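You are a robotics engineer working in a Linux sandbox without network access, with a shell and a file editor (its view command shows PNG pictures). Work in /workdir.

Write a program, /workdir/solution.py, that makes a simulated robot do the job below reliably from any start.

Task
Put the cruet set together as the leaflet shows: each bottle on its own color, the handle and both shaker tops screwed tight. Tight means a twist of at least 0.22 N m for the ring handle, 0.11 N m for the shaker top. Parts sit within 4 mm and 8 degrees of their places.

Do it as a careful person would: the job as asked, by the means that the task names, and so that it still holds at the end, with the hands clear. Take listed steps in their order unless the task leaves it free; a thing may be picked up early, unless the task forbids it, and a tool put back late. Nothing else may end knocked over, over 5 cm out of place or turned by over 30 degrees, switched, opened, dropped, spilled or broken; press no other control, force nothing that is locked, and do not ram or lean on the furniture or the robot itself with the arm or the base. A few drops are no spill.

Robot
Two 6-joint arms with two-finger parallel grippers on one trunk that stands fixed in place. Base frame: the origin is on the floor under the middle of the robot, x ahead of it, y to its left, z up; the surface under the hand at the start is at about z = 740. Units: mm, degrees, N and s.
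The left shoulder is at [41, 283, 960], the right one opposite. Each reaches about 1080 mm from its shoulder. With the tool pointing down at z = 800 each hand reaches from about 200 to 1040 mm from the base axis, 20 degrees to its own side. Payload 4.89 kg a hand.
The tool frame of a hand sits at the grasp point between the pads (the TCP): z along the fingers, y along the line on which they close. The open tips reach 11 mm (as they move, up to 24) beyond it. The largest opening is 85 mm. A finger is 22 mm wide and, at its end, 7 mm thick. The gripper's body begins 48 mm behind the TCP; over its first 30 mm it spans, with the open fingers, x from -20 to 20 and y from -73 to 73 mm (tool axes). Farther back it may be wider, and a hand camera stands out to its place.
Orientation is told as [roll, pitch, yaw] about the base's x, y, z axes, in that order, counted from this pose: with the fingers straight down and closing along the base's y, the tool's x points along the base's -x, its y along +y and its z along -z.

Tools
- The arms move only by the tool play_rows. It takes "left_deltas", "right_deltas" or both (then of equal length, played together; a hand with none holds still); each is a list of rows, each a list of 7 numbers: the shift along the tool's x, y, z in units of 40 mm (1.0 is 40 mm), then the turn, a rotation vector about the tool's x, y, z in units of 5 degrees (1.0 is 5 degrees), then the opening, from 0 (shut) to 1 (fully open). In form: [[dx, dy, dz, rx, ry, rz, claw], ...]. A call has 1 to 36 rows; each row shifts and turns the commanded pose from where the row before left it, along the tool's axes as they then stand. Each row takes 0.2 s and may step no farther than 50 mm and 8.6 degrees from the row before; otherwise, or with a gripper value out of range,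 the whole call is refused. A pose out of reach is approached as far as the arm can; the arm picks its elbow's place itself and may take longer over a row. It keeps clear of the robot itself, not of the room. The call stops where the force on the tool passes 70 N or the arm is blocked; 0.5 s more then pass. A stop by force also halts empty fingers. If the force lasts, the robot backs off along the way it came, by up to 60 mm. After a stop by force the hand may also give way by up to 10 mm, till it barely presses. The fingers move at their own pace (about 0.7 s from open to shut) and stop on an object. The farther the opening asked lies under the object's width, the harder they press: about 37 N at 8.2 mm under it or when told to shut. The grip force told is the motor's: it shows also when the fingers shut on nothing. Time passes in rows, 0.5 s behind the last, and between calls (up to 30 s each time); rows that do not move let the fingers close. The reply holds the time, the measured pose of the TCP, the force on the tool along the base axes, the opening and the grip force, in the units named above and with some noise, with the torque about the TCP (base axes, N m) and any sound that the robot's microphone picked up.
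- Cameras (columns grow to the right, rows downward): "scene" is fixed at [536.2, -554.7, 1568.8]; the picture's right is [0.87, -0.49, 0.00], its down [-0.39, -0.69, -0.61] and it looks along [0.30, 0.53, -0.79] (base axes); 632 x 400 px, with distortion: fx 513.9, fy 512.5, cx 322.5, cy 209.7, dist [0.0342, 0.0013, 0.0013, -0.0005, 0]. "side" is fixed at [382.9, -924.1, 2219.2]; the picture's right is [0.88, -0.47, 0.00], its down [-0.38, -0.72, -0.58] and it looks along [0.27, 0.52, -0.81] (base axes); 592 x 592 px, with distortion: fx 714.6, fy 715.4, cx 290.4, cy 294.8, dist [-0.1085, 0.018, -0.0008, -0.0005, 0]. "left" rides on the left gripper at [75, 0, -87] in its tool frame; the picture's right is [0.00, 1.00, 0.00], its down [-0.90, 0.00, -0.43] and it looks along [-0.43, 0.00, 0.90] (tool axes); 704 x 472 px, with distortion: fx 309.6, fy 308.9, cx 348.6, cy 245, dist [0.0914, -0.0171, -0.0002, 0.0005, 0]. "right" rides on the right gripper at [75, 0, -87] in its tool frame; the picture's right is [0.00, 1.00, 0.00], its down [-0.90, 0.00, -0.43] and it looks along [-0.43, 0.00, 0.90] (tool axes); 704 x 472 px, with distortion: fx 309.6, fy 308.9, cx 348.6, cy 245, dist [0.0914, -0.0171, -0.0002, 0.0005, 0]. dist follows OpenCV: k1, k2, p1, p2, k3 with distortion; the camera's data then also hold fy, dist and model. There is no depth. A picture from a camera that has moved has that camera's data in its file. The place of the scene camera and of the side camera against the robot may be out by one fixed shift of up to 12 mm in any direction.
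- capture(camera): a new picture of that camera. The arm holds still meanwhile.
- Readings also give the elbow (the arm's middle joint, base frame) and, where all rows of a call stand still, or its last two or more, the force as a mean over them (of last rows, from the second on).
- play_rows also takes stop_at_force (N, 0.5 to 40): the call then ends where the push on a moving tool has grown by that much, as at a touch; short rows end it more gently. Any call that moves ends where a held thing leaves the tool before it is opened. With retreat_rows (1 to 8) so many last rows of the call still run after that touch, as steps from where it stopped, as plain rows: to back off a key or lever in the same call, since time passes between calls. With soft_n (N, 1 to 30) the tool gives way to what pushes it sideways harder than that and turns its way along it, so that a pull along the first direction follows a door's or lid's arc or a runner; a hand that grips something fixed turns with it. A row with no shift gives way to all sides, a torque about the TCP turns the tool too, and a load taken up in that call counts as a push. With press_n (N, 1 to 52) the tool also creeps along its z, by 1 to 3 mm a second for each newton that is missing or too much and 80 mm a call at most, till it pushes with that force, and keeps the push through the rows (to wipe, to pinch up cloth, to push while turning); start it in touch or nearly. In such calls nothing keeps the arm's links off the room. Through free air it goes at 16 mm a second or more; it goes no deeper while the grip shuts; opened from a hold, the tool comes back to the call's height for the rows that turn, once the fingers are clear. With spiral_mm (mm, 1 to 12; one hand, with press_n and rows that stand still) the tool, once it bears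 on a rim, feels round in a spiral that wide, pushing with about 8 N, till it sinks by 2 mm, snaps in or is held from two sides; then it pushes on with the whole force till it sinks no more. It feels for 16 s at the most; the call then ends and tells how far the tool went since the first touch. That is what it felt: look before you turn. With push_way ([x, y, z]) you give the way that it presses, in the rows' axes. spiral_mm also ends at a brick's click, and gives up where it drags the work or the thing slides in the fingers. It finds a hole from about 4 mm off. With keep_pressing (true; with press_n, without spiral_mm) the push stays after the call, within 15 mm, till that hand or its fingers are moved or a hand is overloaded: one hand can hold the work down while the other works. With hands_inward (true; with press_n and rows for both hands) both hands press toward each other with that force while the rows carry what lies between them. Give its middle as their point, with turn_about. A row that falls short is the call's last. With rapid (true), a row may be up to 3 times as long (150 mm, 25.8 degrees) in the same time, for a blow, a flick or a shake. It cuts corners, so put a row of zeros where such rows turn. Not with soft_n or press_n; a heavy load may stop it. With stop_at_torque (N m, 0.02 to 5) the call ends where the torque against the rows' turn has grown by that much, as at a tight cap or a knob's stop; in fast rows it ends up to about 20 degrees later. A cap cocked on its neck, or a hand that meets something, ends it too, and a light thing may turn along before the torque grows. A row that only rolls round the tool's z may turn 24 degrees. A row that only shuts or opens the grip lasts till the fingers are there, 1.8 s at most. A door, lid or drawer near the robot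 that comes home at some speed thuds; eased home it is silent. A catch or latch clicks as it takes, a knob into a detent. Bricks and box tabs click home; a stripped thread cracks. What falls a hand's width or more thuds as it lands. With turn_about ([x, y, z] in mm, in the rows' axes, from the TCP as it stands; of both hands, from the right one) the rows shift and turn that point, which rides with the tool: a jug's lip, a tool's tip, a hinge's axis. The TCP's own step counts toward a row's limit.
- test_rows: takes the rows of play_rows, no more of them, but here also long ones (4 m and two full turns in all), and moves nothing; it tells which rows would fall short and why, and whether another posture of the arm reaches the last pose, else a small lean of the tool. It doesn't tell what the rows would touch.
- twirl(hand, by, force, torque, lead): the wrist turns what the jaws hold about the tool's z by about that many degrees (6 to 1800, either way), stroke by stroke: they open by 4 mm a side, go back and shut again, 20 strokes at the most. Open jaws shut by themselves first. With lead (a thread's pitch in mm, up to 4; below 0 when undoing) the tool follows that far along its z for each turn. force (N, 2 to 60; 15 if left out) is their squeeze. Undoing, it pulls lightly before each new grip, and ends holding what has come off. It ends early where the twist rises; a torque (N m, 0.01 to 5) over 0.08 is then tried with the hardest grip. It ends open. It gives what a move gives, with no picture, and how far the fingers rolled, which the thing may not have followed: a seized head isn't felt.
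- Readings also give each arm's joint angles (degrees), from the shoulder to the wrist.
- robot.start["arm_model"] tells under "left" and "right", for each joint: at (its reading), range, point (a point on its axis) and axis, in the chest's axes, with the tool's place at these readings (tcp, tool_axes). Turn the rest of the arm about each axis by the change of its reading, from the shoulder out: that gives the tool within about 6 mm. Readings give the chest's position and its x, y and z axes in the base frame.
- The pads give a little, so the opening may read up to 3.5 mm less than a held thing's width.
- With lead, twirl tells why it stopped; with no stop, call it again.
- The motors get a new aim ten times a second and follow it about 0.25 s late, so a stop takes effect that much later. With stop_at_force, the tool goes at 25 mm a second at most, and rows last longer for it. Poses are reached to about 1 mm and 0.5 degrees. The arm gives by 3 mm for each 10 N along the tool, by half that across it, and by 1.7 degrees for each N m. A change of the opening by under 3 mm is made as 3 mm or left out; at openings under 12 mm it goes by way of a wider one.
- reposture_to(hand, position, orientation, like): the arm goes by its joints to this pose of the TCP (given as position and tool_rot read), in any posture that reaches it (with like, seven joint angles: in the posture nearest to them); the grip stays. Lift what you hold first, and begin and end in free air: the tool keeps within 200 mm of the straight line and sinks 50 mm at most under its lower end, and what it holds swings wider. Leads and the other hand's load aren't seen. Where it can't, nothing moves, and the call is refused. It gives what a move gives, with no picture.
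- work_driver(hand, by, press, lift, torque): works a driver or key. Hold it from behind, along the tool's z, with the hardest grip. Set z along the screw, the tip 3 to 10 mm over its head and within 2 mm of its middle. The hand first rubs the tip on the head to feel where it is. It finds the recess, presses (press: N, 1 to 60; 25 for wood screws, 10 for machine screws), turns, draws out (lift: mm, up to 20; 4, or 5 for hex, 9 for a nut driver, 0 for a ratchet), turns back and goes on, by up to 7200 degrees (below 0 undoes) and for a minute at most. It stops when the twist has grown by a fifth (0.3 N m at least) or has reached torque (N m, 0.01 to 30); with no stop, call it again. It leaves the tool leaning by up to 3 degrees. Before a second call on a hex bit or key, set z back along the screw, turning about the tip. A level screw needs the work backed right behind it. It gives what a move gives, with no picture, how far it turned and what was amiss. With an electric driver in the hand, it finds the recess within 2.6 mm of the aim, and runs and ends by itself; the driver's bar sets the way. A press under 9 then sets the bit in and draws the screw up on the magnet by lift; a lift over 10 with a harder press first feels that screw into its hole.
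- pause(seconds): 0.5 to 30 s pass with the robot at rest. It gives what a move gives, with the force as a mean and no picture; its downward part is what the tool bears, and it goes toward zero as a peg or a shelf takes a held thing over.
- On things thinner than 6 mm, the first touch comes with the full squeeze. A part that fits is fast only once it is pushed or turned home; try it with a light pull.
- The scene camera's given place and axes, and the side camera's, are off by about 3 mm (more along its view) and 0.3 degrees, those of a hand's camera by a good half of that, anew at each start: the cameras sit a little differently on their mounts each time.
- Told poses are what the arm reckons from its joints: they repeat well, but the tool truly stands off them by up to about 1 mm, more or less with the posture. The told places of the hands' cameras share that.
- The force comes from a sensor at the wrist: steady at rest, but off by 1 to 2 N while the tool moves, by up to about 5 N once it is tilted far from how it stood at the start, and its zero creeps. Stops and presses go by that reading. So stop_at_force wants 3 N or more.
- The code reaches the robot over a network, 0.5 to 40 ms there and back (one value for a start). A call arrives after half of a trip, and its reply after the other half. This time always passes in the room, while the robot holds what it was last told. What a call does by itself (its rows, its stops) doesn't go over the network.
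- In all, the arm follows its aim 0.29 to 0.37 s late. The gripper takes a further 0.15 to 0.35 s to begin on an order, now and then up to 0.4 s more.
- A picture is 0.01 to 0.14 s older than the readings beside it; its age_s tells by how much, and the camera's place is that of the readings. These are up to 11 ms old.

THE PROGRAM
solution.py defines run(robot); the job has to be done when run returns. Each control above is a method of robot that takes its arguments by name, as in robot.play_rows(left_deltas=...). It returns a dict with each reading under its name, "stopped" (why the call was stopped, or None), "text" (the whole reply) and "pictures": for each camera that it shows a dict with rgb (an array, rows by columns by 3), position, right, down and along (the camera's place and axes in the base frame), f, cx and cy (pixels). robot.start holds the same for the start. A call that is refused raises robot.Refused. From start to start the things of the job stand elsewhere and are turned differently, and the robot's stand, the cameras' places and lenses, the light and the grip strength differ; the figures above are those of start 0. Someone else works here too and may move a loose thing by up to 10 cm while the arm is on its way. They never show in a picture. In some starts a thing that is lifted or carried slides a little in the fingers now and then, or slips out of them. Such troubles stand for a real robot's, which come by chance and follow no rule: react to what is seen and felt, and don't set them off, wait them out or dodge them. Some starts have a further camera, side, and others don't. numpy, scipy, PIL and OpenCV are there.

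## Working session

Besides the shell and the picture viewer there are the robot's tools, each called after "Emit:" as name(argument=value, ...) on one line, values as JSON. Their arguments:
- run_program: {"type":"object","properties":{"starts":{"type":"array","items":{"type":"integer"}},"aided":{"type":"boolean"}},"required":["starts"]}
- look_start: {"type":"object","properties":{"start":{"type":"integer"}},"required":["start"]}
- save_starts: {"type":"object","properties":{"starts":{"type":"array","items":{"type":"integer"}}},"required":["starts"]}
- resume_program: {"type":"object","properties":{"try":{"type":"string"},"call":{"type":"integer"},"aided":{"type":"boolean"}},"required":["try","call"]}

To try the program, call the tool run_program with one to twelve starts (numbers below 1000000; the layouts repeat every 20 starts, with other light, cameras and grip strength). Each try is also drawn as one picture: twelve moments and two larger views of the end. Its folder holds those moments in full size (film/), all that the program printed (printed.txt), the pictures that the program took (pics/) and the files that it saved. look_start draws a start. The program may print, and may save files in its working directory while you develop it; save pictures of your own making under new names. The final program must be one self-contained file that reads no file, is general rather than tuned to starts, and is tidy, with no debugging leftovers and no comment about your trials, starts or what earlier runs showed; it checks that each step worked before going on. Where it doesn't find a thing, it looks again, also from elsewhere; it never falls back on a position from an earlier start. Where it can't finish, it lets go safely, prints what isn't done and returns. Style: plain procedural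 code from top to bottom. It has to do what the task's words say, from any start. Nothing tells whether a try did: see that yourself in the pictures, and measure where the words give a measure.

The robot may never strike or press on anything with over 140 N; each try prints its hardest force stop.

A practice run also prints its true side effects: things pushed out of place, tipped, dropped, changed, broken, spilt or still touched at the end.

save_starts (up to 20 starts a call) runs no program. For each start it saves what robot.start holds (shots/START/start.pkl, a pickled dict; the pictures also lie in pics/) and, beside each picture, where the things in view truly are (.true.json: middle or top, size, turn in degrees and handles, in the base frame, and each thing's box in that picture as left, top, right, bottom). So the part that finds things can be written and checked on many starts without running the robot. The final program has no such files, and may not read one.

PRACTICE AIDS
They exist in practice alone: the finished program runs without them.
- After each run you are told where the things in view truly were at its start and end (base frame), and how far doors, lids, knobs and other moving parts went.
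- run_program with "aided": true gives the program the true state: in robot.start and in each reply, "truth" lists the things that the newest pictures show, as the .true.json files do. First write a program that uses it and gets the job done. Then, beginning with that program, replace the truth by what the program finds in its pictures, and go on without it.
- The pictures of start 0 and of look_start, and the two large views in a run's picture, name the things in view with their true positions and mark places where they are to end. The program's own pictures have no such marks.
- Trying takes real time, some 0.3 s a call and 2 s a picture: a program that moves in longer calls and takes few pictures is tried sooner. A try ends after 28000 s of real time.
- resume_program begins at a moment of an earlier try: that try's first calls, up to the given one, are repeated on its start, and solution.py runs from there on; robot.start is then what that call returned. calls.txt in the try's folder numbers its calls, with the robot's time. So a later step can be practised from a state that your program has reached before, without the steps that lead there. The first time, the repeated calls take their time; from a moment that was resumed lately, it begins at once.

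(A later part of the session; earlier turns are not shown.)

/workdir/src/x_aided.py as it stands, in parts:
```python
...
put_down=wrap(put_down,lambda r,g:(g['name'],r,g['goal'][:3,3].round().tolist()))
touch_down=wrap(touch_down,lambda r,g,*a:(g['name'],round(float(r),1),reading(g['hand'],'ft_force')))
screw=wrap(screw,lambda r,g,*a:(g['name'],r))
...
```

Emit:
run_program(starts=[1,2,3,4,5,6,7,8,9,10,11,12], aided=true)

```text
start 1: the program ran to its end; ended at 1202 s after 874 calls; force stops 0; side effects: none; picture: runs/015_start1/film.png
truly, at the start (base frame, mm): cruet stand base middle [834.0, -131.0, 782.0], turned -87.0 degrees; bottle frame middle [778.0, 58.0, 750.0], turned 0.0 degrees; oil cruet middle [949.0, -74.0, 790.0], turned -117.0 degrees; cruet stopper middle [592.0, 171.0, 760.0], turned 122.0 degrees; vinegar cruet middle [770.0, -304.0, 790.0], turned 31.0 degrees; cruet stopper middle [882.0, 120.0, 760.0], turned -32.0 degrees; salt shaker middle [686.0, -246.0, 779.0], turned 144.0 degrees; pepper shaker middle [664.0, -63.0, 779.0], turned 18.0 degrees; ring handle middle [651.0, 255.0, 749.0], turned 25.0 degrees; shaker top middle [897.0, -581.0, 751.0], turned -113.0 degrees; shaker top middle [908.0, -263.0, 751.0], turned 126.0 degrees
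truly, at the end (base frame, mm): cruet stand base middle [550.0, -170.0, 782.0], turned -75.0 degrees; bottle frame middle [550.0, -170.0, 800.0], turned 15.0 degrees; oil cruet middle [574.0, -128.0, 802.0], turned 106.0 degrees; cruet stopper middle [575.0, -128.0, 858.0], turned 105.0 degrees; vinegar cruet middle [591.0, -195.0, 802.0], turned 15.0 degrees; cruet stopper middle [592.0, -195.0, 858.0], turned -59.0 degrees; salt shaker middle [509.0, -146.0, 791.0], turned 105.0 degrees; pepper shaker middle [525.0, -211.0, 791.0], turned 12.0 degrees; ring handle middle [550.0, -170.0, 853.0], turned 134.0 degrees; shaker top middle [770.0, -541.0, 751.0], turned -120.0 degrees; shaker top middle [525.0, -211.0, 829.0], turned 140.0 degrees

start 2: the program ran to its end; ended at 1407 s after 1043 calls; force stops 0; side effects: none; picture: runs/015_start2/film.png
truly, at the start (base frame, mm): cruet stand base middle [663.0, 71.0, 782.0], turned -17.0 degrees; bottle frame middle [828.0, 269.0, 750.0], turned -5.0 degrees; oil cruet middle [832.0, -242.0, 790.0], turned 111.0 degrees; cruet stopper middle [929.0, 532.0, 760.0], turned 4.0 degrees; vinegar cruet middle [631.0, -192.0, 790.0], turned 108.0 degrees; cruet stopper middle [856.0, 100.0, 760.0], turned -140.0 degrees; salt shaker middle [938.0, 201.0, 779.0], turned -176.0 degrees; pepper shaker middle [873.0, -55.0, 779.0], turned -116.0 degrees; ring handle middle [612.0, 460.0, 749.0], turned 2.0 degrees; shaker top middle [884.0, 21.0, 751.0], turned -9.0 degrees; shaker top middle [955.0, -165.0, 751.0], turned 156.0 degrees; stopper holder middle [820.0, 500.0, 751.0], turned -90.0 degrees
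truly, at the end (base frame, mm): cruet stand base middle [662.0, 71.0, 782.0], turned -20.0 degrees; bottle frame middle [662.0, 72.0, 800.0], turned -18.0 degrees; oil cruet middle [641.0, 114.0, 802.0], turned 72.0 degrees; cruet stopper middle [642.0, 114.0, 859.0], turned -62.0 degrees; vinegar cruet middle [705.0, 93.0, 802.0], turned 72.0 degrees; cruet stopper middle [706.0, 93.0, 858.0], turned -104.0 degrees; salt shaker middle [619.0, 50.0, 791.0], turned 69.0 degrees; pepper shaker middle [683.0, 28.0, 791.0], turned -21.0 degrees; ring handle middle [662.0, 71.0, 853.0], turned -33.0 degrees; shaker top middle [619.0, 50.0, 829.0], turned 41.0 degrees; shaker top middle [683.0, 28.0, 829.0], turned -93.0 degrees

start 3: the program ran to its end; ended at 975 s after 691 calls; force stops 0; side effects: none; picture: runs/015_start3/film.png
truly, at the start (base frame, mm): cruet stand base middle [773.0, 67.0, 782.0], turned 29.0 degrees; bottle frame middle [648.0, 327.0, 750.0], turned 13.0 degrees; oil cruet middle [950.0, 311.0, 790.0], turned -178.0 degrees; cruet stopper middle [961.0, 361.0, 760.0], turned -149.0 degrees; vinegar cruet middle [934.0, -273.0, 790.0], turned 109.0 degrees; cruet stopper middle [934.0, 237.0, 760.0], turned 107.0 degrees; salt shaker middle [949.0, 36.0, 779.0], turned -101.0 degrees; pepper shaker middle [947.0, 116.0, 779.0], turned 165.0 degrees; ring handle middle [951.0, 565.0, 749.0], turned 157.0 degrees; shaker top middle [851.0, -91.0, 751.0], turned -153.0 degrees; shaker top middle [621.0, -119.0, 751.0], turned -111.0 degrees; stopper holder middle [820.0, 500.0, 751.0], turned -90.0 degrees
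truly, at the end (base frame, mm): cruet stand base middle [690.0, 20.0, 782.0], turned 75.0 degrees; bottle frame middle [690.0, 21.0, 800.0], turned -15.0 degrees; oil cruet middle [648.0, -4.0, 802.0], turned -106.0 degrees; cruet stopper middle [649.0, -5.0, 858.0], turned -152.0 degrees; vinegar cruet middle [666.0, 62.0, 802.0], turned -105.0 degrees; cruet stopper middle [667.0, 62.0, 858.0], turned 59.0 degrees; salt shaker middle [714.0, -21.0, 791.0], turned -18.0 degrees; pepper shaker middle [732.0, 45.0, 791.0], turned 71.0 degrees; ring handle middle [690.0, 20.0, 853.0], turned 152.0 degrees; shaker top middle [714.0, -21.0, 829.0], turned -57.0 degrees; shaker top middle [732.0, 45.0, 829.0], turned -83.0 degrees

start 4: the program ran to its end; ended at 799 s after 463 calls; force stops 0; side effects: none; picture: runs/015_start4/film.png
truly, at the start (base frame, mm): cruet stand base middle [862.0, 47.0, 782.0], turned -89.0 degrees; bottle frame middle [794.0, 251.0, 750.0], turned 172.0 degrees; oil cruet middle [781.0, -370.0, 790.0], turned -41.0 degrees; cruet stopper middle [623.0, 286.0, 760.0], turned -40.0 degrees; vinegar cruet middle [752.0, -123.0, 790.0], turned 84.0 degrees; cruet stopper middle [684.0, 63.0, 760.0], turned -28.0 degrees; salt shaker middle [714.0, 5.0, 779.0], turned -80.0 degrees; pepper shaker middle [790.0, -267.0, 779.0], turned -126.0 degrees; ring handle middle [987.0, 110.0, 749.0], turned -163.0 degrees; shaker top middle [810.0, -60.0, 751.0], turned -107.0 degrees; shaker top middle [752.0, -50.0, 751.0], turned 104.0 degrees
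truly, at the end (base frame, mm): cruet stand base middle [516.0, 66.0, 782.0], turned -99.0 degrees; bottle frame middle [516.0, 66.0, 800.0], turned 171.0 degrees; oil cruet middle [556.0, 93.0, 802.0], turned 81.0 degrees; cruet stopper middle [557.0, 93.0, 859.0], turned -24.0 degrees; vinegar cruet middle [545.0, 28.0, 802.0], turned 171.0 degrees; cruet stopper middle [545.0, 28.0, 858.0], turned -53.0 degrees; salt shaker middle [488.0, 105.0, 791.0], turned -12.0 degrees; pepper shaker middle [478.0, 38.0, 791.0], turned -11.0 degrees; ring handle middle [516.0, 66.0, 853.0], turned -25.0 degrees; shaker top middle [488.0, 105.0, 829.0], turned -7.0 degrees; shaker top middle [478.0, 38.0, 831.0], turned 18.0 degrees

start 5: the program ran to its end; ended at 861 s after 563 calls; force stops 0; side effects: none; picture: runs/015_start5/film.png
truly, at the start (base frame, mm): cruet stand base middle [856.0, -83.0, 782.0], turned -171.0 degrees; bottle frame middle [894.0, 97.0, 750.0], turned 14.0 degrees; oil cruet middle [645.0, -227.0, 790.0], turned 79.0 degrees; cruet stopper middle [779.0, 131.0, 760.0], turned -41.0 degrees; vinegar cruet middle [882.0, -421.0, 790.0], turned -135.0 degrees; cruet stopper middle [881.0, 288.0, 760.0], turned 109.0 degrees; salt shaker middle [636.0, -139.0, 779.0], turned 108.0 degrees; pepper shaker middle [837.0, -263.0, 779.0], turned 159.0 degrees; ring handle middle [827.0, 381.0, 749.0], turned -96.0 degrees; shaker top middle [673.0, -285.0, 751.0], turned -11.0 degrees; shaker top middle [818.0, -326.0, 751.0], turned 120.0 degrees; stopper holder middle [820.0, 250.0, 751.0], turned -90.0 degrees
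truly, at the end (base frame, mm): cruet stand base middle [639.0, 62.0, 782.0], turned -151.0 degrees; bottle frame middle [639.0, 62.0, 800.0], turned 29.0 degrees; oil cruet middle [686.0, 49.0, 802.0], turned 120.0 degrees; cruet stopper middle [686.0, 49.0, 858.0], turned -45.0 degrees; vinegar cruet middle [627.0, 15.0, 802.0], turned -61.0 degrees; cruet stopper middle [628.0, 15.0, 858.0], turned 28.0 degrees; salt shaker middle [653.0, 107.0, 791.0], turned 117.0 degrees; pepper shaker middle [592.0, 75.0, 791.0], turned -154.0 degrees; ring handle middle [639.0, 62.0, 853.0], turned -29.0 degrees; shaker top middle [653.0, 107.0, 829.0], turned 59.0 degrees; shaker top middle [592.0, 75.0, 829.0], turned 108.0 degrees

start 6: the program ran to its end; ended at 901 s after 588 calls; force stops 0; side effects: none; picture: runs/015_start6/film.png
truly, at the start (base frame, mm): cruet stand base middle [686.0, -49.0, 782.0], turned 2.0 degrees; bottle frame middle [736.0, 169.0, 750.0], turned 11.0 degrees; oil cruet middle [781.0, -211.0, 790.0], turned -127.0 degrees; cruet stopper middle [960.0, 255.0, 760.0], turned -27.0 degrees; vinegar cruet middle [815.0, -137.0, 790.0], turned 164.0 degrees; cruet stopper middle [881.0, 430.0, 760.0], turned 55.0 degrees; salt shaker middle [841.0, -18.0, 779.0], turned -131.0 degrees; pepper shaker middle [810.0, -288.0, 779.0], turned -125.0 degrees; ring handle middle [882.0, 121.0, 749.0], turned -169.0 degrees; shaker top middle [851.0, -201.0, 751.0], turned -9.0 degrees; shaker top middle [960.0, -110.0, 751.0], turned -121.0 degrees; stopper holder middle [820.0, 350.0, 751.0], turned -90.0 degrees
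truly, at the end (base frame, mm): cruet stand base middle [640.0, -40.0, 782.0], turned 14.0 degrees; bottle frame middle [640.0, -40.0, 800.0], turned 15.0 degrees; oil cruet middle [599.0, -16.0, 802.0], turned -75.0 degrees; cruet stopper middle [599.0, -16.0, 858.0], turned -44.0 degrees; vinegar cruet middle [664.0, 2.0, 802.0], turned -165.0 degrees; cruet stopper middle [664.0, 2.0, 859.0], turned 75.0 degrees; salt shaker middle [616.0, -82.0, 791.0], turned -169.0 degrees; pepper shaker middle [681.0, -64.0, 791.0], turned -78.0 degrees; ring handle middle [640.0, -40.0, 853.0], turned -44.0 degrees; shaker top middle [616.0, -82.0, 829.0], turned 47.0 degrees; shaker top middle [681.0, -64.0, 829.0], turned -167.0 degrees

start 7: the program ran to its end; ended at 825 s after 495 calls; force stops 0; side effects: none; picture: runs/015_start7/film.png
truly, at the start (base frame, mm): cruet stand base middle [914.0, 207.0, 782.0], turned -103.0 degrees; bottle frame middle [672.0, 348.0, 750.0], turned 49.0 degrees; oil cruet middle [773.0, 174.0, 790.0], turned -30.0 degrees; cruet stopper middle [659.0, 474.0, 760.0], turned 26.0 degrees; vinegar cruet middle [847.0, -52.0, 790.0], turned 7.0 degrees; cruet stopper middle [921.0, 385.0, 760.0], turned -162.0 degrees; salt shaker middle [792.0, 107.0, 779.0], turned -84.0 degrees; pepper shaker middle [712.0, 84.0, 779.0], turned 150.0 degrees; ring handle middle [918.0, 61.0, 749.0], turned -177.0 degrees; shaker top middle [598.0, -147.0, 751.0], turned -129.0 degrees; shaker top middle [751.0, -61.0, 751.0], turned -34.0 degrees; stopper holder middle [820.0, 500.0, 751.0], turned -90.0 degrees
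truly, at the end (base frame, mm): cruet stand base middle [549.0, 170.0, 782.0], turned -105.0 degrees; bottle frame middle [550.0, 171.0, 800.0], turned -16.0 degrees; oil cruet middle [592.0, 193.0, 802.0], turned 74.0 degrees; cruet stopper middle [592.0, 193.0, 858.0], turned 29.0 degrees; vinegar cruet middle [572.0, 128.0, 802.0], turned 75.0 degrees; cruet stopper middle [573.0, 128.0, 858.0], turned 150.0 degrees; salt shaker middle [525.0, 212.0, 791.0], turned -108.0 degrees; pepper shaker middle [508.0, 146.0, 791.0], turned -109.0 degrees; ring handle middle [549.0, 170.0, 853.0], turned 166.0 degrees; shaker top middle [525.0, 212.0, 829.0], turned -161.0 degrees; shaker top middle [508.0, 146.0, 829.0], turned 32.0 degrees

start 8: the program ran to its end; ended at 1034 s after 655 calls; force stops 0; side effects: none; picture: runs/015_start8/film.png
truly, at the start (base frame, mm): cruet stand base middle [857.0, 56.0, 782.0], turned -99.0 degrees; bottle frame middle [981.0, 418.0, 750.0], turned -18.0 degrees; oil cruet middle [695.0, 43.0, 790.0], turned 67.0 degrees; cruet stopper middle [791.0, 557.0, 760.0], turned 135.0 degrees; vinegar cruet middle [921.0, -108.0, 790.0], turned -169.0 degrees; cruet stopper middle [971.0, 53.0, 760.0], turned -53.0 degrees; salt shaker middle [908.0, -235.0, 779.0], turned -2.0 degrees; pepper shaker middle [610.0, -289.0, 779.0], turned -117.0 degrees; ring handle middle [907.0, 242.0, 749.0], turned 30.0 degrees; shaker top middle [691.0, -26.0, 751.0], turned 58.0 degrees; shaker top middle [784.0, -108.0, 751.0], turned 165.0 degrees; stopper holder middle [820.0, 450.0, 751.0], turned -90.0 degrees
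truly, at the end (base frame, mm): cruet stand base middle [550.0, -90.0, 782.0], turned -120.0 degrees; bottle frame middle [550.0, -90.0, 800.0], turned -30.0 degrees; oil cruet middle [597.0, -78.0, 802.0], turned 60.0 degrees; cruet stopper middle [598.0, -78.0, 858.0], turned 120.0 degrees; vinegar cruet middle [562.0, -137.0, 802.0], turned -121.0 degrees; cruet stopper middle [562.0, -138.0, 858.0], turned -105.0 degrees; salt shaker middle [537.0, -44.0, 791.0], turned -34.0 degrees; pepper shaker middle [503.0, -103.0, 791.0], turned -34.0 degrees; ring handle middle [550.0, -90.0, 853.0], turned 137.0 degrees; shaker top middle [537.0, -44.0, 829.0], turned 159.0 degrees; shaker top middle [503.0, -103.0, 829.0], turned -177.0 degrees

start 9: the program ran to its end; ended at 1280 s after 987 calls; force stops 0; side effects: none; picture: runs/015_start9/film.png
truly, at the start (base frame, mm): cruet stand base middle [757.0, 71.0, 782.0], turned -164.0 degrees; bottle frame middle [648.0, 275.0, 750.0], turned -176.0 degrees; oil cruet middle [900.0, -306.0, 790.0], turned -121.0 degrees; cruet stopper middle [964.0, 266.0, 760.0], turned 156.0 degrees; vinegar cruet middle [897.0, -52.0, 790.0], turned -155.0 degrees; cruet stopper middle [1003.0, 352.0, 760.0], turned -11.0 degrees; salt shaker middle [636.0, -66.0, 779.0], turned -177.0 degrees; pepper shaker middle [866.0, -190.0, 779.0], turned -58.0 degrees; ring handle middle [908.0, 239.0, 749.0], turned -1.0 degrees; shaker top middle [733.0, -120.0, 751.0], turned -62.0 degrees; shaker top middle [711.0, -71.0, 751.0], turned -91.0 degrees; stopper holder middle [820.0, 400.0, 751.0], turned -90.0 degrees
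truly, at the end (base frame, mm): cruet stand base middle [550.0, 81.0, 782.0], turned 165.0 degrees; bottle frame middle [550.0, 81.0, 800.0], turned 165.0 degrees; oil cruet middle [573.0, 39.0, 802.0], turned 75.0 degrees; cruet stopper middle [573.0, 39.0, 858.0], turned 105.0 degrees; vinegar cruet middle [508.0, 58.0, 802.0], turned -103.0 degrees; cruet stopper middle [507.0, 58.0, 858.0], turned 15.0 degrees; salt shaker middle [591.0, 105.0, 791.0], turned -109.0 degrees; pepper shaker middle [526.0, 123.0, 791.0], turned -19.0 degrees; ring handle middle [550.0, 81.0, 853.0], turned -28.0 degrees; shaker top middle [591.0, 105.0, 829.0], turned -7.0 degrees; shaker top middle [526.0, 123.0, 829.0], turned 70.0 degrees

start 10: the program ran to its end; ended at 1246 s after 752 calls; force stops 0; side effects: none; picture: runs/015_start10/film.png
truly, at the start (base frame, mm): cruet stand base middle [867.0, 12.0, 782.0], turned 178.0 degrees; bottle frame middle [651.0, 153.0, 750.0], turned 4.0 degrees; oil cruet middle [785.0, -176.0, 790.0], turned 19.0 degrees; cruet stopper middle [905.0, 412.0, 760.0], turned 0.0 degrees; vinegar cruet middle [721.0, -22.0, 790.0], turned -162.0 degrees; cruet stopper middle [971.0, -8.0, 760.0], turned -152.0 degrees; salt shaker middle [667.0, -91.0, 779.0], turned 148.0 degrees; pepper shaker middle [802.0, -270.0, 779.0], turned 71.0 degrees; ring handle middle [900.0, 244.0, 749.0], turned -98.0 degrees; shaker top middle [896.0, -264.0, 751.0], turned -164.0 degrees; shaker top middle [975.0, -198.0, 751.0], turned -100.0 degrees; stopper holder middle [820.0, 350.0, 751.0], turned -90.0 degrees
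truly, at the end (base frame, mm): cruet stand base middle [551.0, -201.0, 782.0], turned -166.0 degrees; bottle frame middle [551.0, -201.0, 800.0], turned 15.0 degrees; oil cruet middle [592.0, -226.0, 802.0], turned 15.0 degrees; cruet stopper middle [592.0, -227.0, 858.0], turned -61.0 degrees; vinegar cruet middle [526.0, -243.0, 802.0], turned -165.0 degrees; cruet stopper middle [526.0, -243.0, 858.0], turned -150.0 degrees; salt shaker middle [575.0, -160.0, 791.0], turned 103.0 degrees; pepper shaker middle [510.0, -176.0, 791.0], turned 104.0 degrees; ring handle middle [551.0, -201.0, 853.0], turned -59.0 degrees; shaker top middle [769.0, -300.0, 751.0], turned 180.0 degrees; shaker top middle [825.0, -206.0, 751.0], turned -57.0 degrees

start 11: the program ran to its end; ended at 1127 s after 813 calls; force stops 0; side effects: none; picture: runs/015_start11/film.png
truly, at the start (base frame, mm): cruet stand base middle [899.0, 30.0, 782.0], turned -164.0 degrees; bottle frame middle [635.0, 82.0, 750.0], turned 133.0 degrees; oil cruet middle [732.0, -380.0, 790.0], turned -160.0 degrees; cruet stopper middle [791.0, 246.0, 760.0], turned 139.0 degrees; vinegar cruet middle [907.0, -229.0, 790.0], turned 119.0 degrees; cruet stopper middle [659.0, 219.0, 760.0], turned -158.0 degrees; salt shaker middle [732.0, -59.0, 779.0], turned -158.0 degrees; pepper shaker middle [776.0, 91.0, 779.0], turned 11.0 degrees; ring handle middle [914.0, 396.0, 749.0], turned -27.0 degrees; shaker top middle [572.0, -137.0, 751.0], turned -87.0 degrees; shaker top middle [833.0, -339.0, 751.0], turned -32.0 degrees
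truly, at the end (base frame, mm): cruet stand base middle [550.0, -291.0, 782.0], turned 134.0 degrees; bottle frame middle [550.0, -291.0, 800.0], turned 44.0 degrees; oil cruet middle [550.0, -340.0, 802.0], turned 134.0 degrees; cruet stopper middle [550.0, -340.0, 858.0], turned 30.0 degrees; vinegar cruet middle [502.0, -291.0, 802.0], turned 132.0 degrees; cruet stopper middle [502.0, -290.0, 858.0], turned 166.0 degrees; salt shaker middle [598.0, -292.0, 791.0], turned -140.0 degrees; pepper shaker middle [551.0, -243.0, 791.0], turned -50.0 degrees; ring handle middle [550.0, -291.0, 853.0], turned -3.0 degrees; shaker top middle [598.0, -292.0, 829.0], turned -109.0 degrees; shaker top middle [551.0, -243.0, 829.0], turned 133.0 degrees

start 12: the program ran to its end; ended at 821 s after 526 calls; force stops 0; side effects: none; picture: runs/015_start12/film.png
truly, at the start (base frame, mm): cruet stand base middle [782.0, 73.0, 782.0], turned 105.0 degrees; bottle frame middle [847.0, 282.0, 750.0], turned -86.0 degrees; oil cruet middle [861.0, -96.0, 790.0], turned -99.0 degrees; cruet stopper middle [678.0, 538.0, 760.0], turned 43.0 degrees; vinegar cruet middle [974.0, 130.0, 790.0], turned 53.0 degrees; cruet stopper middle [735.0, 479.0, 760.0], turned 12.0 degrees; salt shaker middle [696.0, -230.0, 779.0], turned -30.0 degrees; pepper shaker middle [982.0, -29.0, 779.0], turned 80.0 degrees; ring handle middle [673.0, 243.0, 749.0], turned 91.0 degrees; shaker top middle [865.0, -168.0, 751.0], turned -124.0 degrees; shaker top middle [683.0, -54.0, 751.0], turned 133.0 degrees; stopper holder middle [820.0, 450.0, 751.0], turned -90.0 degrees
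truly, at the end (base frame, mm): cruet stand base middle [630.0, 90.0, 782.0], turned 75.0 degrees; bottle frame middle [631.0, 89.0, 800.0], turned -105.0 degrees; oil cruet middle [588.0, 64.0, 802.0], turned -15.0 degrees; cruet stopper middle [589.0, 64.0, 858.0], turned 29.0 degrees; vinegar cruet middle [606.0, 130.0, 802.0], turned -15.0 degrees; cruet stopper middle [606.0, 130.0, 858.0], turned -45.0 degrees; salt shaker middle [654.0, 48.0, 791.0], turned 72.0 degrees; pepper shaker middle [672.0, 114.0, 791.0], turned -18.0 degrees; ring handle middle [630.0, 90.0, 853.0], turned 163.0 degrees; shaker top middle [654.0, 48.0, 829.0], turned -30.0 degrees; shaker top middle [672.0, 114.0, 829.0], turned 170.0 degrees
```

```bash
cd /workdir; for s in 1 2 3 4 5 6 7 8 9 10 11 12; do echo "== $s"; tail -n +13 runs/015_start$s/log.txt | grep -E 'SLID|moved|False|!!|FAILED|found|none|not done' | cut -c1-200; done
```

```text
== 1
HELD frame off(tool) [-0.5 -0.1  4.6] tilt 0 exp 0 w 24.7 SLID
   FAILED frame
HELD frame off(tool) [ 0.8 -0.2 -2.2] tilt 2 exp 0 w 24.3 SLID
pick_up t=243 ('frame', 'right', False, 'tilt', 0, 'cost', 4.9, 'w', 45.6)
  !! right 538.8 stopped in row 5 (right hand): the held thing left the tool; the commanded pose is now the measured one [] [678.6, -240.8, 926.6] 0.0
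   FAILED salt
found salt [673.0, -237.0, 779.0] 145.0 0
not done: ['top1']
== 2
  !! left 163.0 stopped in row 11 (left hand): the held thing left the tool; the commanded pose is now the measured one [] [627.4, 357.0, 924.9] 0.0
   FAILED handle
found handle [621.0, 405.0, 782.0] -49.0 0
   FAILED salt
HELD salt off(tool) [ 0.2 -0.2  3.8] tilt 2 exp 0 w 36.0 SLID
   FAILED salt
HELD salt off(tool) [-0.2  0.1  3.8] tilt 2 exp 0 w 36.0 SLID
HELD oil off(tool) [1.6 0.  3.8] tilt 1 exp 0 w 36.0 SLID
not done: []
== 3
HELD handle off(tool) [ 0.7 -0.6  1.8] tilt 1 exp 0 w 7.8 SLID
HELD pepper off(tool) [ 0.1 -0.3  5.2] tilt 3 exp 0 w 35.9 SLID
HELD vinegar off(tool) [-0.5  0.8  3.7] tilt 2 exp 0 w 35.9 SLID
   FAILED top2
HELD top2 off(tool) [ 0.5 -0.8 -2.5] tilt 0 exp 0 w 28.9 SLID
not done: []
== 4
not done: []
== 5
HELD stopper2 off(tool) [ 1.2  1.4 -1.2] tilt 2 exp 0 w 20.7 SLID
not done: []
== 6
pick_up t=109 ('frame', 'right', False, 'tilt', 0, 'cost', 7.1, 'w', 45.6)
found frame [774.0, 90.0, 750.0] 10.0 0
not done: []
== 7
not done: []
== 8
pick_up t=124 ('frame', 'left', False, 'tilt', 8, 'cost', 9.2, 'w', 45.5)
found frame [923.0, 407.0, 750.0] -18.0 0
HELD handle off(tool) [ 0.5 -0.2  2.6] tilt 100 exp 97 w 23.9 SLID
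HELD handle off(tool) [-1.1  0.4  2.9] tilt 2 exp 0 w 7.5 SLID
HELD vinegar off(tool) [ 1.3 -0.   2.5] tilt 0 exp 0 w 35.9 SLID
HELD top1 off(tool) [-0.6  0.2 -3.3] tilt 0 exp 0 w 28.9 SLID
not done: []
== 9
   FAILED oil
   FAILED top2
not done: []
== 10
HELD frame off(tool) [-0.7  0.2  2.2] tilt 0 exp 0 w 24.8 SLID
  !! right 731.9 stopped in row 12 (right hand): the held thing left the tool; the commanded pose is now the measured one [] [747.5, -221.8, 790.9] 0.0
put_down t=735 ('top2', False, [750.0, -220.0, 740.0])
found top2 [825.0, -206.0, 751.0] -57.0 180
found top2 [825.0, -206.0, 751.0] -57.0 180
found top2 [825.0, -206.0, 751.0] -57.0 180
found top2 [825.0, -206.0, 751.0] -57.0 180
found top2 [825.0, -206.0, 751.0] -57.0 180
found top2 [825.0, -206.0, 751.0] -57.0 180
found top2 [825.0, -206.0, 751.0] -57.0 180
found top2 [825.0, -206.0, 751.0] -57.0 180
found top2 [825.0, -206.0, 751.0] -57.0 180
not done: ['top1', 'top2']
== 11
   FAILED frame
HELD oil off(tool) [-0.2  0.1  2.2] tilt 1 exp 0 w 36.0 SLID
   FAILED top2
HELD top2 off(tool) [ 0.3 -0.2 -1.1] tilt 4 exp 0 w 28.8 SLID
not done: []
== 12
not done: []
```

```bash
cd /workdir; short(){ sed -e "s/np.float64//g; s/touch_down/td/; s/'//g" | cut -c1-150; }; echo 1; grep -v twist runs/015_start1/log.txt | sed -n '13,200p' | grep -E "frame|top1" | short | awk '/^td/{printf "%s ",$4; next}{print}' | head -40; echo; echo 4; sed -n '13,22p' runs/015_start4/log.txt | short;  grep -A22 "pick_up.*top2" runs/015_start4/log.txt | short; echo 10; grep -E "top1" runs/015_start10/log.txt | short | head -12
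```

```text
1
pick_up t=110 (frame, right, True, tilt, 0, cost, 6.4, w, 24.7)
HELD frame off(tool) [-0.5 -0.1  4.6] tilt 0 exp 0 w 24.7 SLID
18.3, 17.2, 15.2, 16.5, 16.6, 16.9, 18.0, 16.9, 16.3, 17.2, 16.8, 17.5, 17.6, 17.7, 17.6, 17.3, 17.5, 17.2, 17.0, 16.6, 16.2,    FAILED frame
HELD frame off(tool) [ 0.8 -0.2 -2.2] tilt 2 exp 0 w 24.3 SLID
0.3, put_down t=242 (frame, True, [550.0, -380.0, 740.0])
pick_up t=243 (frame, right, False, tilt, 0, cost, 4.9, w, 45.6)
pick_up t=258 (frame, right, True, tilt, 0, cost, 5.0, w, 24.7)
HELD frame off(tool) [ 0.2 -0.7  0.2] tilt 0 exp 0 w 24.7 
-0.3, AFTER frame [550.0, -170.0, 801.0] 15.0 0 [790.0, 811.0]
pick_up t=675 (top1, right, True, tilt, 0, cost, 6.4, w, 28.9)
HELD top1 off(tool) [0.2 1.  0. ] tilt 0 exp 0 w 28.9 
0.0, put_down t=685 (top1, True, [770.0, -540.0, 740.0])
pick_up t=702 (top1, right, True, tilt, 0, cost, 5.8, w, 28.9)
HELD top1 off(tool) [-0.4 -0.2 -0.4] tilt 0 exp 0 w 28.9 
-0.3, put_down t=711 (top1, True, [770.0, -540.0, 740.0])
pick_up t=728 (top1, right, True, tilt, 0, cost, 5.8, w, 28.9)
HELD top1 off(tool) [ 0.3 -0.2 -0.2] tilt 0 exp 0 w 28.9 
-0.0, put_down t=735 (top1, True, [770.0, -540.0, 740.0])
pick_up t=752 (top1, right, True, tilt, 0, cost, 5.8, w, 28.9)
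HELD top1 off(tool) [0.9 0.2 0.1] tilt 0 exp 0 w 28.9 
-0.0, put_down t=761 (top1, True, [770.0, -540.0, 740.0])
pick_up t=777 (top1, right, True, tilt, 0, cost, 5.8, w, 28.9)
HELD top1 off(tool) [-0.1 -0.2 -0.5] tilt 0 exp 0 w 28.9 
-0.2, put_down t=787 (top1, True, [770.0, -540.0, 740.0])
pick_up t=801 (top1, right, True, tilt, 0, cost, 5.8, w, 28.9)
HELD top1 off(tool) [-0.1 -0.1  0.2] tilt 0 exp 0 w 28.9 
-0.4, put_down t=808 (top1, True, [770.0, -540.0, 740.0])
pick_up t=821 (top1, right, True, tilt, 0, cost, 5.8, w, 28.9)
HELD top1 off(tool) [ 0.1  0.2 -0.1] tilt 0 exp 0 w 28.9 
0.2, put_down t=829 (top1, True, [770.0, -540.0, 740.0])
pick_up t=845 (top1, right, True, tilt, 0, cost, 5.8, w, 28.9)
HELD top1 off(tool) [-0.1  0.3 -0.5] tilt 0 exp 0 w 28.9 
-0.2, put_down t=854 (top1, True, [770.0, -540.0, 740.0])
pick_up t=868 (top1, right, True, tilt, 0, cost, 5.8, w, 28.9)
HELD top1 off(tool) [-0.5  0.3  0.7] tilt 0 exp 0 w 28.9 
0.2, put_down t=875 (top1, True, [770.0, -540.0, 740.0])
pick_up t=889 (top1, right, True, tilt, 0, cost, 5.8, w, 28.9)
HELD top1 off(tool) [ 0.7 -0.6 -0.3] tilt 0 exp 0 w 28.9 
0.1, put_down t=898 (top1, True, [770.0, -540.0, 740.0])
not done: [top1]

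4
pick_up t=46 (base, left, True, tilt, 0, cost, 6.9, w, 10.0)
HELD base off(tool) [ 0.1 -0.   0.5] tilt 1 exp 0 w 10.0 
td t=56 (base, 0.2, [0.2, 0.2, -11.9])
put_down t=59 (base, True, [560.0, 150.0, 740.0])
pick_up t=122 (frame, left, True, tilt, 0, cost, 6.0, w, 24.8)
HELD frame off(tool) [-0.1 -0.3  0.6] tilt 0 exp 0 w 24.8 
td t=131 (frame, 0.2, [0.4, -0.2, 0.1])
AFTER frame [516.0, 66.0, 801.0] 172.0 0 [790.0, 811.0]
pick_up t=152 (handle, left, True, tilt, 49, cost, 19.1, w, 24.0)
HELD handle off(tool) [ 1.2 -0.5  0.4] tilt 1 exp 0 w 24.0 
pick_up t=628 (top2, right, True, tilt, 0, cost, 16.3, w, 28.8)
HELD top2 off(tool) [0.4 0.6 0.3] tilt 0 exp 0 w 28.8 
td t=638 (top2, 4.7, [0.2, 0.4, 1.6])
   twist 0.019852768617770876 850.8
   twist 0.019431418302844193 850.8
   twist 0.02997795913389668 850.9
   twist 0.010201851830070191 850.9
   twist 0.010001705589332697 850.9
   twist 0.05002177609432523 850.9
   twist 0.01996605030174354 850.8
   twist 0.040099256668851606 850.8
   twist 0.1007092855748235 850.9
   twist 0.3007973985988094 851.2
screw t=708 (top2, True)
AFTER top2 [478.0, 38.0, 831.0] 18.0 0 [820.0, 842.0]
pick_up t=732 (stopper1, left, True, tilt, 0, cost, 6.0, w, 20.8)
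HELD stopper1 off(tool) [-0.4 -0.3 -0.7] tilt 0 exp 0 w 20.8 
td t=741 (stopper1, 9.6, [0.6, 0.9, -0.5])
   pushed 5.800000000000068 [0.8, 0.6, -1.3]
   pressed -2.471986086221591 [-0.5, 1.1, 3.2]
AFTER stopper1 [557.0, 93.0, 859.0] -24.0 1 [838.0, 879.0]
pick_up t=772 (stopper2, left, True, tilt, 0, cost, 5.5, w, 20.8)
HELD stopper2 off(tool) [-0.6  1.2  0.3] tilt 0 exp 0 w 20.8 
10
found top1 [896.0, -264.0, 751.0] -164.0 0
pick_up t=492 (top1, right, True, tilt, 0, cost, 6.4, w, 28.8)
HELD top1 off(tool) [ 0.   0.6 -0.1] tilt 0 exp 0 w 28.8 
td t=499 (top1, 0.3, [-0.3, -0.6, 0.8])
put_down t=502 (top1, True, [770.0, -300.0, 740.0])
pick_up t=518 (top1, right, True, tilt, 0, cost, 5.8, w, 28.8)
HELD top1 off(tool) [-0.3  0.1 -0.8] tilt 0 exp 0 w 28.8 
td t=522 (top1, -0.3, [0.9, -0.4, 0.2])
put_down t=525 (top1, True, [770.0, -300.0, 740.0])
pick_up t=540 (top1, right, True, tilt, 0, cost, 5.8, w, 28.8)
HELD top1 off(tool) [ 0.  -0.1  0.3] tilt 0 exp 0 w 28.8 
td t=545 (top1, 0.0, [-0.1, -0.5, 0.9])
```

```bash
cd /workdir; short(){ sed -e "s/np.float64//g; s/touch_down/td/; s/'//g" | cut -c1-150; }; for s in 2 3 9 11; do echo == $s; cat runs/015_start$s/log.txt | tail -n +13| short | awk '/^td/{printf "%s%s ",$3,$4; next} /twist/{printf "%.2f ",$2; next} /^HELD|^put_down|^AFTER|pushed|pressed/{next} /^pick_up/{printf "\n%s ",$2 $3 $4 $7; next} {printf "%s ", $0}' | cut -c1-420; done
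```

```text
== 2

t=91(frame,left,0, (frame,17.3, (frame,-0.1, 
t=130(handle,left,49, (handle,0.5, 
t=160(handle,left,0,   !! left 163.0 stopped in row 11 (left hand): the held thing left the tool; the commanded pose is now the measured one [] [627.4, 357.0, 924.9] 0.0    FAILED handle found handle [621.0, 405.0, 782.0] -49.0 0 
t=210(handle,left,0, (handle,4.0, -0.10 0.09 0.15 0.21 0.22 0.29 0.33 0.39 screw t=360 (handle, True) 
t=376(pepper,left,8, (pepper,-0.2, 
t=409(salt,left,8, (salt,39.5, (salt,8.8, (salt,9.4, (salt,9.9, (salt,12.8, (salt,10.1, (salt,13.6, (salt,7.9, (salt,9.4, (salt,9.7, (salt,12.3, (salt,16.0, (salt,19.7, (salt,12.2, (salt,8.6, (salt,7.8, (salt,7.6, (salt,10.8, (salt,9.3, (salt,9.7, (salt,9.4,    FAILED salt (salt,0.6, 
t=566(salt,left,8, (salt,39.6, (salt,39.3, (salt,30.5, (salt,7.6, (salt,7.4, (salt,9.1, (salt,12.7, (salt,7.5, (salt,10.1, (salt,13.4, (salt,12.3, (salt,9.2, (salt,10.1, (salt,13.1, (salt,15.9, (salt,19.6, (salt,11.9, (salt,13.0, (salt,12.6, (salt,7.5, (salt,8.5,    FAILED salt (salt,0.4, 
t=725(salt,left,8, (salt,39.8, (salt,41.9, (salt,40.8, (salt,4.9, (salt,7.0, (salt,9.3, (salt,11.5, (salt,4.6, (salt,4.8, (salt,5.2, (salt,4.5, (salt,0.3, 
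t=819(vinegar,left,0, (vinegar,-0.2, 
t=858(oil,right,16, (oil,5.2, (oil,4.9, (oil,5.4, (oil,-0.0, 
t=909(top1,right,8, (top1,-0.1, 
t=943(top1,left,0, (top1,3.7, -0.09 -0.00 0.04 0.13 0.14 0.14 0.19 0.17 0.19 0.18 0.18 0.16 0.09 0.05 screw t=1058 (top1, True) 
t=1082(top2,right,8, (top2,0.2, 
t=1113(top2,right,0, (top2,12.1, (top2,12.0, (top2,11.8, (top2,11.8, (top2,11.8, (top2,10.6, (top2,11.0, (top2,11.5, (top2,11.7, (top2,11.8, (top2,11.8, (top2,11.8, (top2,11.7, (top2,11.5, (top2,11.6, (top2,11.5, (top2,4.1, -0.16 -0.02 -0.01 0.08 0.10 0.09 0.11 0.13 0.17 0.14 0.18 0.15 0.21 screw t=1316 (top2, True) 
t=1339(stopper1,left,0, (stopper1,9.1, 
t=1381(stopper2,left,0, (stopper2,9.2, not done: [] 
== 3

t=42(base,left,0, (base,-0.4, 
t=107(frame,left,0, (frame,-0.2, 
t=137(handle,left,1, (handle,0.1, 
t=162(handle,left,49, (handle,0.1, 
t=190(handle,left,0, (handle,12.6, (handle,3.6, -0.04 0.09 0.10 0.15 0.22 0.26 0.30 0.39 screw t=347 (handle, True) 
t=365(pepper,left,8, (pepper,0.4, 
t=396(salt,left,16, (salt,0.4, 
t=431(vinegar,right,0, (vinegar,39.7, (vinegar,40.5, (vinegar,39.8, (vinegar,0.7, 
t=482(oil,left,0, (oil,-0.4, 
t=518(top1,right,0, (top1,4.2, 0.01 0.02 0.09 0.11 0.16 0.17 0.16 0.12 0.07 0.18 0.20 screw t=617 (top1, True) 
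t=638(top2,right,0, (top2,11.1, (top2,11.6, (top2,10.6, (top2,10.7, (top2,11.7, (top2,11.6, (top2,11.7, (top2,10.9, (top2,11.9, (top2,11.3, (top2,11.6, (top2,11.6, (top2,11.4, (top2,11.5, (top2,11.6, (top2,11.5, (top2,11.5, (top2,11.5, (top2,11.3,    FAILED top2 (top2,-0.6, 
t=766(top2,right,0, (top2,10.8, (top2,4.7, -0.00 -0.00 0.13 0.15 0.18 0.20 screw t=863 (top2, True) 
t=887(stopper1,left,8, (stopper1,-0.3, 
t=911(stopper1,left,0, (stopper1,9.3, 
t=951(stopper2,left,0, (stopper2,8.9, not done: [] 
== 9

t=43(base,left,0, (base,0.4, 
t=112(frame,left,0, (frame,-0.2, 
t=145(handle,left,15, (handle,-0.1, 
t=172(handle,left,49, (handle,-0.6, 
t=200(handle,left,0, (handle,4.0, -0.06 0.07 0.11 0.14 0.21 0.25 0.27 0.31 0.41 screw t=354 (handle, True) 
t=378(pepper,right,8, (pepper,41.3, (pepper,40.6, (pepper,-0.0, 
t=422(salt,right,8, (salt,-0.2, 
t=452(vinegar,right,8, (vinegar,41.7, (vinegar,41.7, (vinegar,40.7, (vinegar,41.8, (vinegar,41.7, (vinegar,41.8, (vinegar,41.2, (vinegar,40.6, (vinegar,40.7, (vinegar,41.6, (vinegar,41.5, (vinegar,41.4, (vinegar,41.6, (vinegar,41.6, (vinegar,41.6, (vinegar,40.7, (vinegar,39.9, (vinegar,-0.7, 
t=575(oil,right,0, (oil,40.5, (oil,42.0, (oil,41.2, (oil,41.7, (oil,40.8, (oil,40.5, (oil,3.8, (oil,4.3, (oil,4.8, (oil,8.3, (oil,3.3, (oil,7.3, (oil,10.4, (oil,6.6, (oil,10.2, (oil,12.2, (oil,14.2, (oil,9.0, (oil,4.0, (oil,4.4, (oil,7.3,    FAILED oil (oil,-0.3, 
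t=723(oil,right,0, (oil,4.9, (oil,8.9, (oil,4.4, (oil,7.7, (oil,0.2, 
t=778(top1,right,0, (top1,4.2, -0.04 -0.04 0.12 0.12 0.17 0.15 0.25 screw t=873 (top1, True) 
t=894(top2,right,0, (top2,11.9, (top2,11.8, (top2,11.5, (top2,11.5, (top2,10.3, (top2,11.4, (top2,11.0, (top2,11.6, (top2,11.5, (top2,11.7, (top2,11.2, (top2,11.3, (top2,11.5, (top2,11.7, (top2,11.4, (top2,11.4, (top2,11.5, (top2,11.6, (top2,11.3,    FAILED top2 (top2,-0.7, 
t=1029(top2,right,0, (top2,11.0, (top2,12.0, (top2,11.9, (top2,4.8, -0.04 -0.04 0.11 0.10 0.14 0.14 0.15 0.16 0.24 screw t=1145 (top2, True) 
t=1168(stopper1,left,8, (stopper1,0.0, 
t=1188(stopper1,left,0, (stopper1,9.4, 
t=1228(stopper2,left,16, (stopper2,-0.5, 
t=1253(stopper2,left,0, (stopper2,9.9, not done: [] 
== 11

t=44(base,left,8, (base,0.1, 
t=118(frame,left,0, (frame,17.3, (frame,16.5, (frame,16.8, (frame,17.1, (frame,16.4, (frame,16.8, (frame,16.7, (frame,16.3, (frame,16.8, (frame,18.6, (frame,17.8, (frame,16.5, (frame,18.0, (frame,16.9, (frame,18.2, (frame,17.5, (frame,17.3, (frame,18.3, (frame,18.5, (frame,17.4, (frame,17.8,    FAILED frame (frame,-0.6, 
t=268(frame,right,0, (frame,-0.3, 
t=304(handle,left,49, (handle,-0.2, 
t=338(handle,right,0, (handle,4.0, -0.10 0.15 0.21 0.27 0.33 0.42 screw t=485 (handle, True) 
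t=504(pepper,right,8, (pepper,0.1, 
t=537(salt,right,8, (salt,0.2, 
t=567(vinegar,right,8, (vinegar,40.1, (vinegar,39.9, (vinegar,0.1, 
t=610(oil,right,8, (oil,-0.3, 
t=641(top1,right,0, (top1,4.2, -0.02 -0.01 0.12 0.13 0.14 0.14 0.15 0.14 0.17 0.17 0.18 0.23 screw t=749 (top1, True) 
t=767(top2,right,0, (top2,10.9, (top2,10.7, (top2,9.5, (top2,11.1, (top2,12.0, (top2,11.6, (top2,11.5, (top2,11.3, (top2,11.0, (top2,10.8, (top2,10.2, (top2,12.1, (top2,11.8, (top2,10.5, (top2,9.7, (top2,10.8, (top2,11.7, (top2,11.5, (top2,11.1,    FAILED top2 (top2,-1.3, 
t=902(top2,right,0, (top2,4.5, -0.03 -0.01 0.07 0.15 0.15 0.16 0.17 0.19 0.16 0.11 0.16 0.22 screw t=1005 (top2, True) 
t=1026(stopper1,left,0, (stopper1,0.0, 
t=1057(stopper1,right,0, (stopper1,10.3, 
t=1098(stopper2,right,0, (stopper2,10.0, not done: [] 
```

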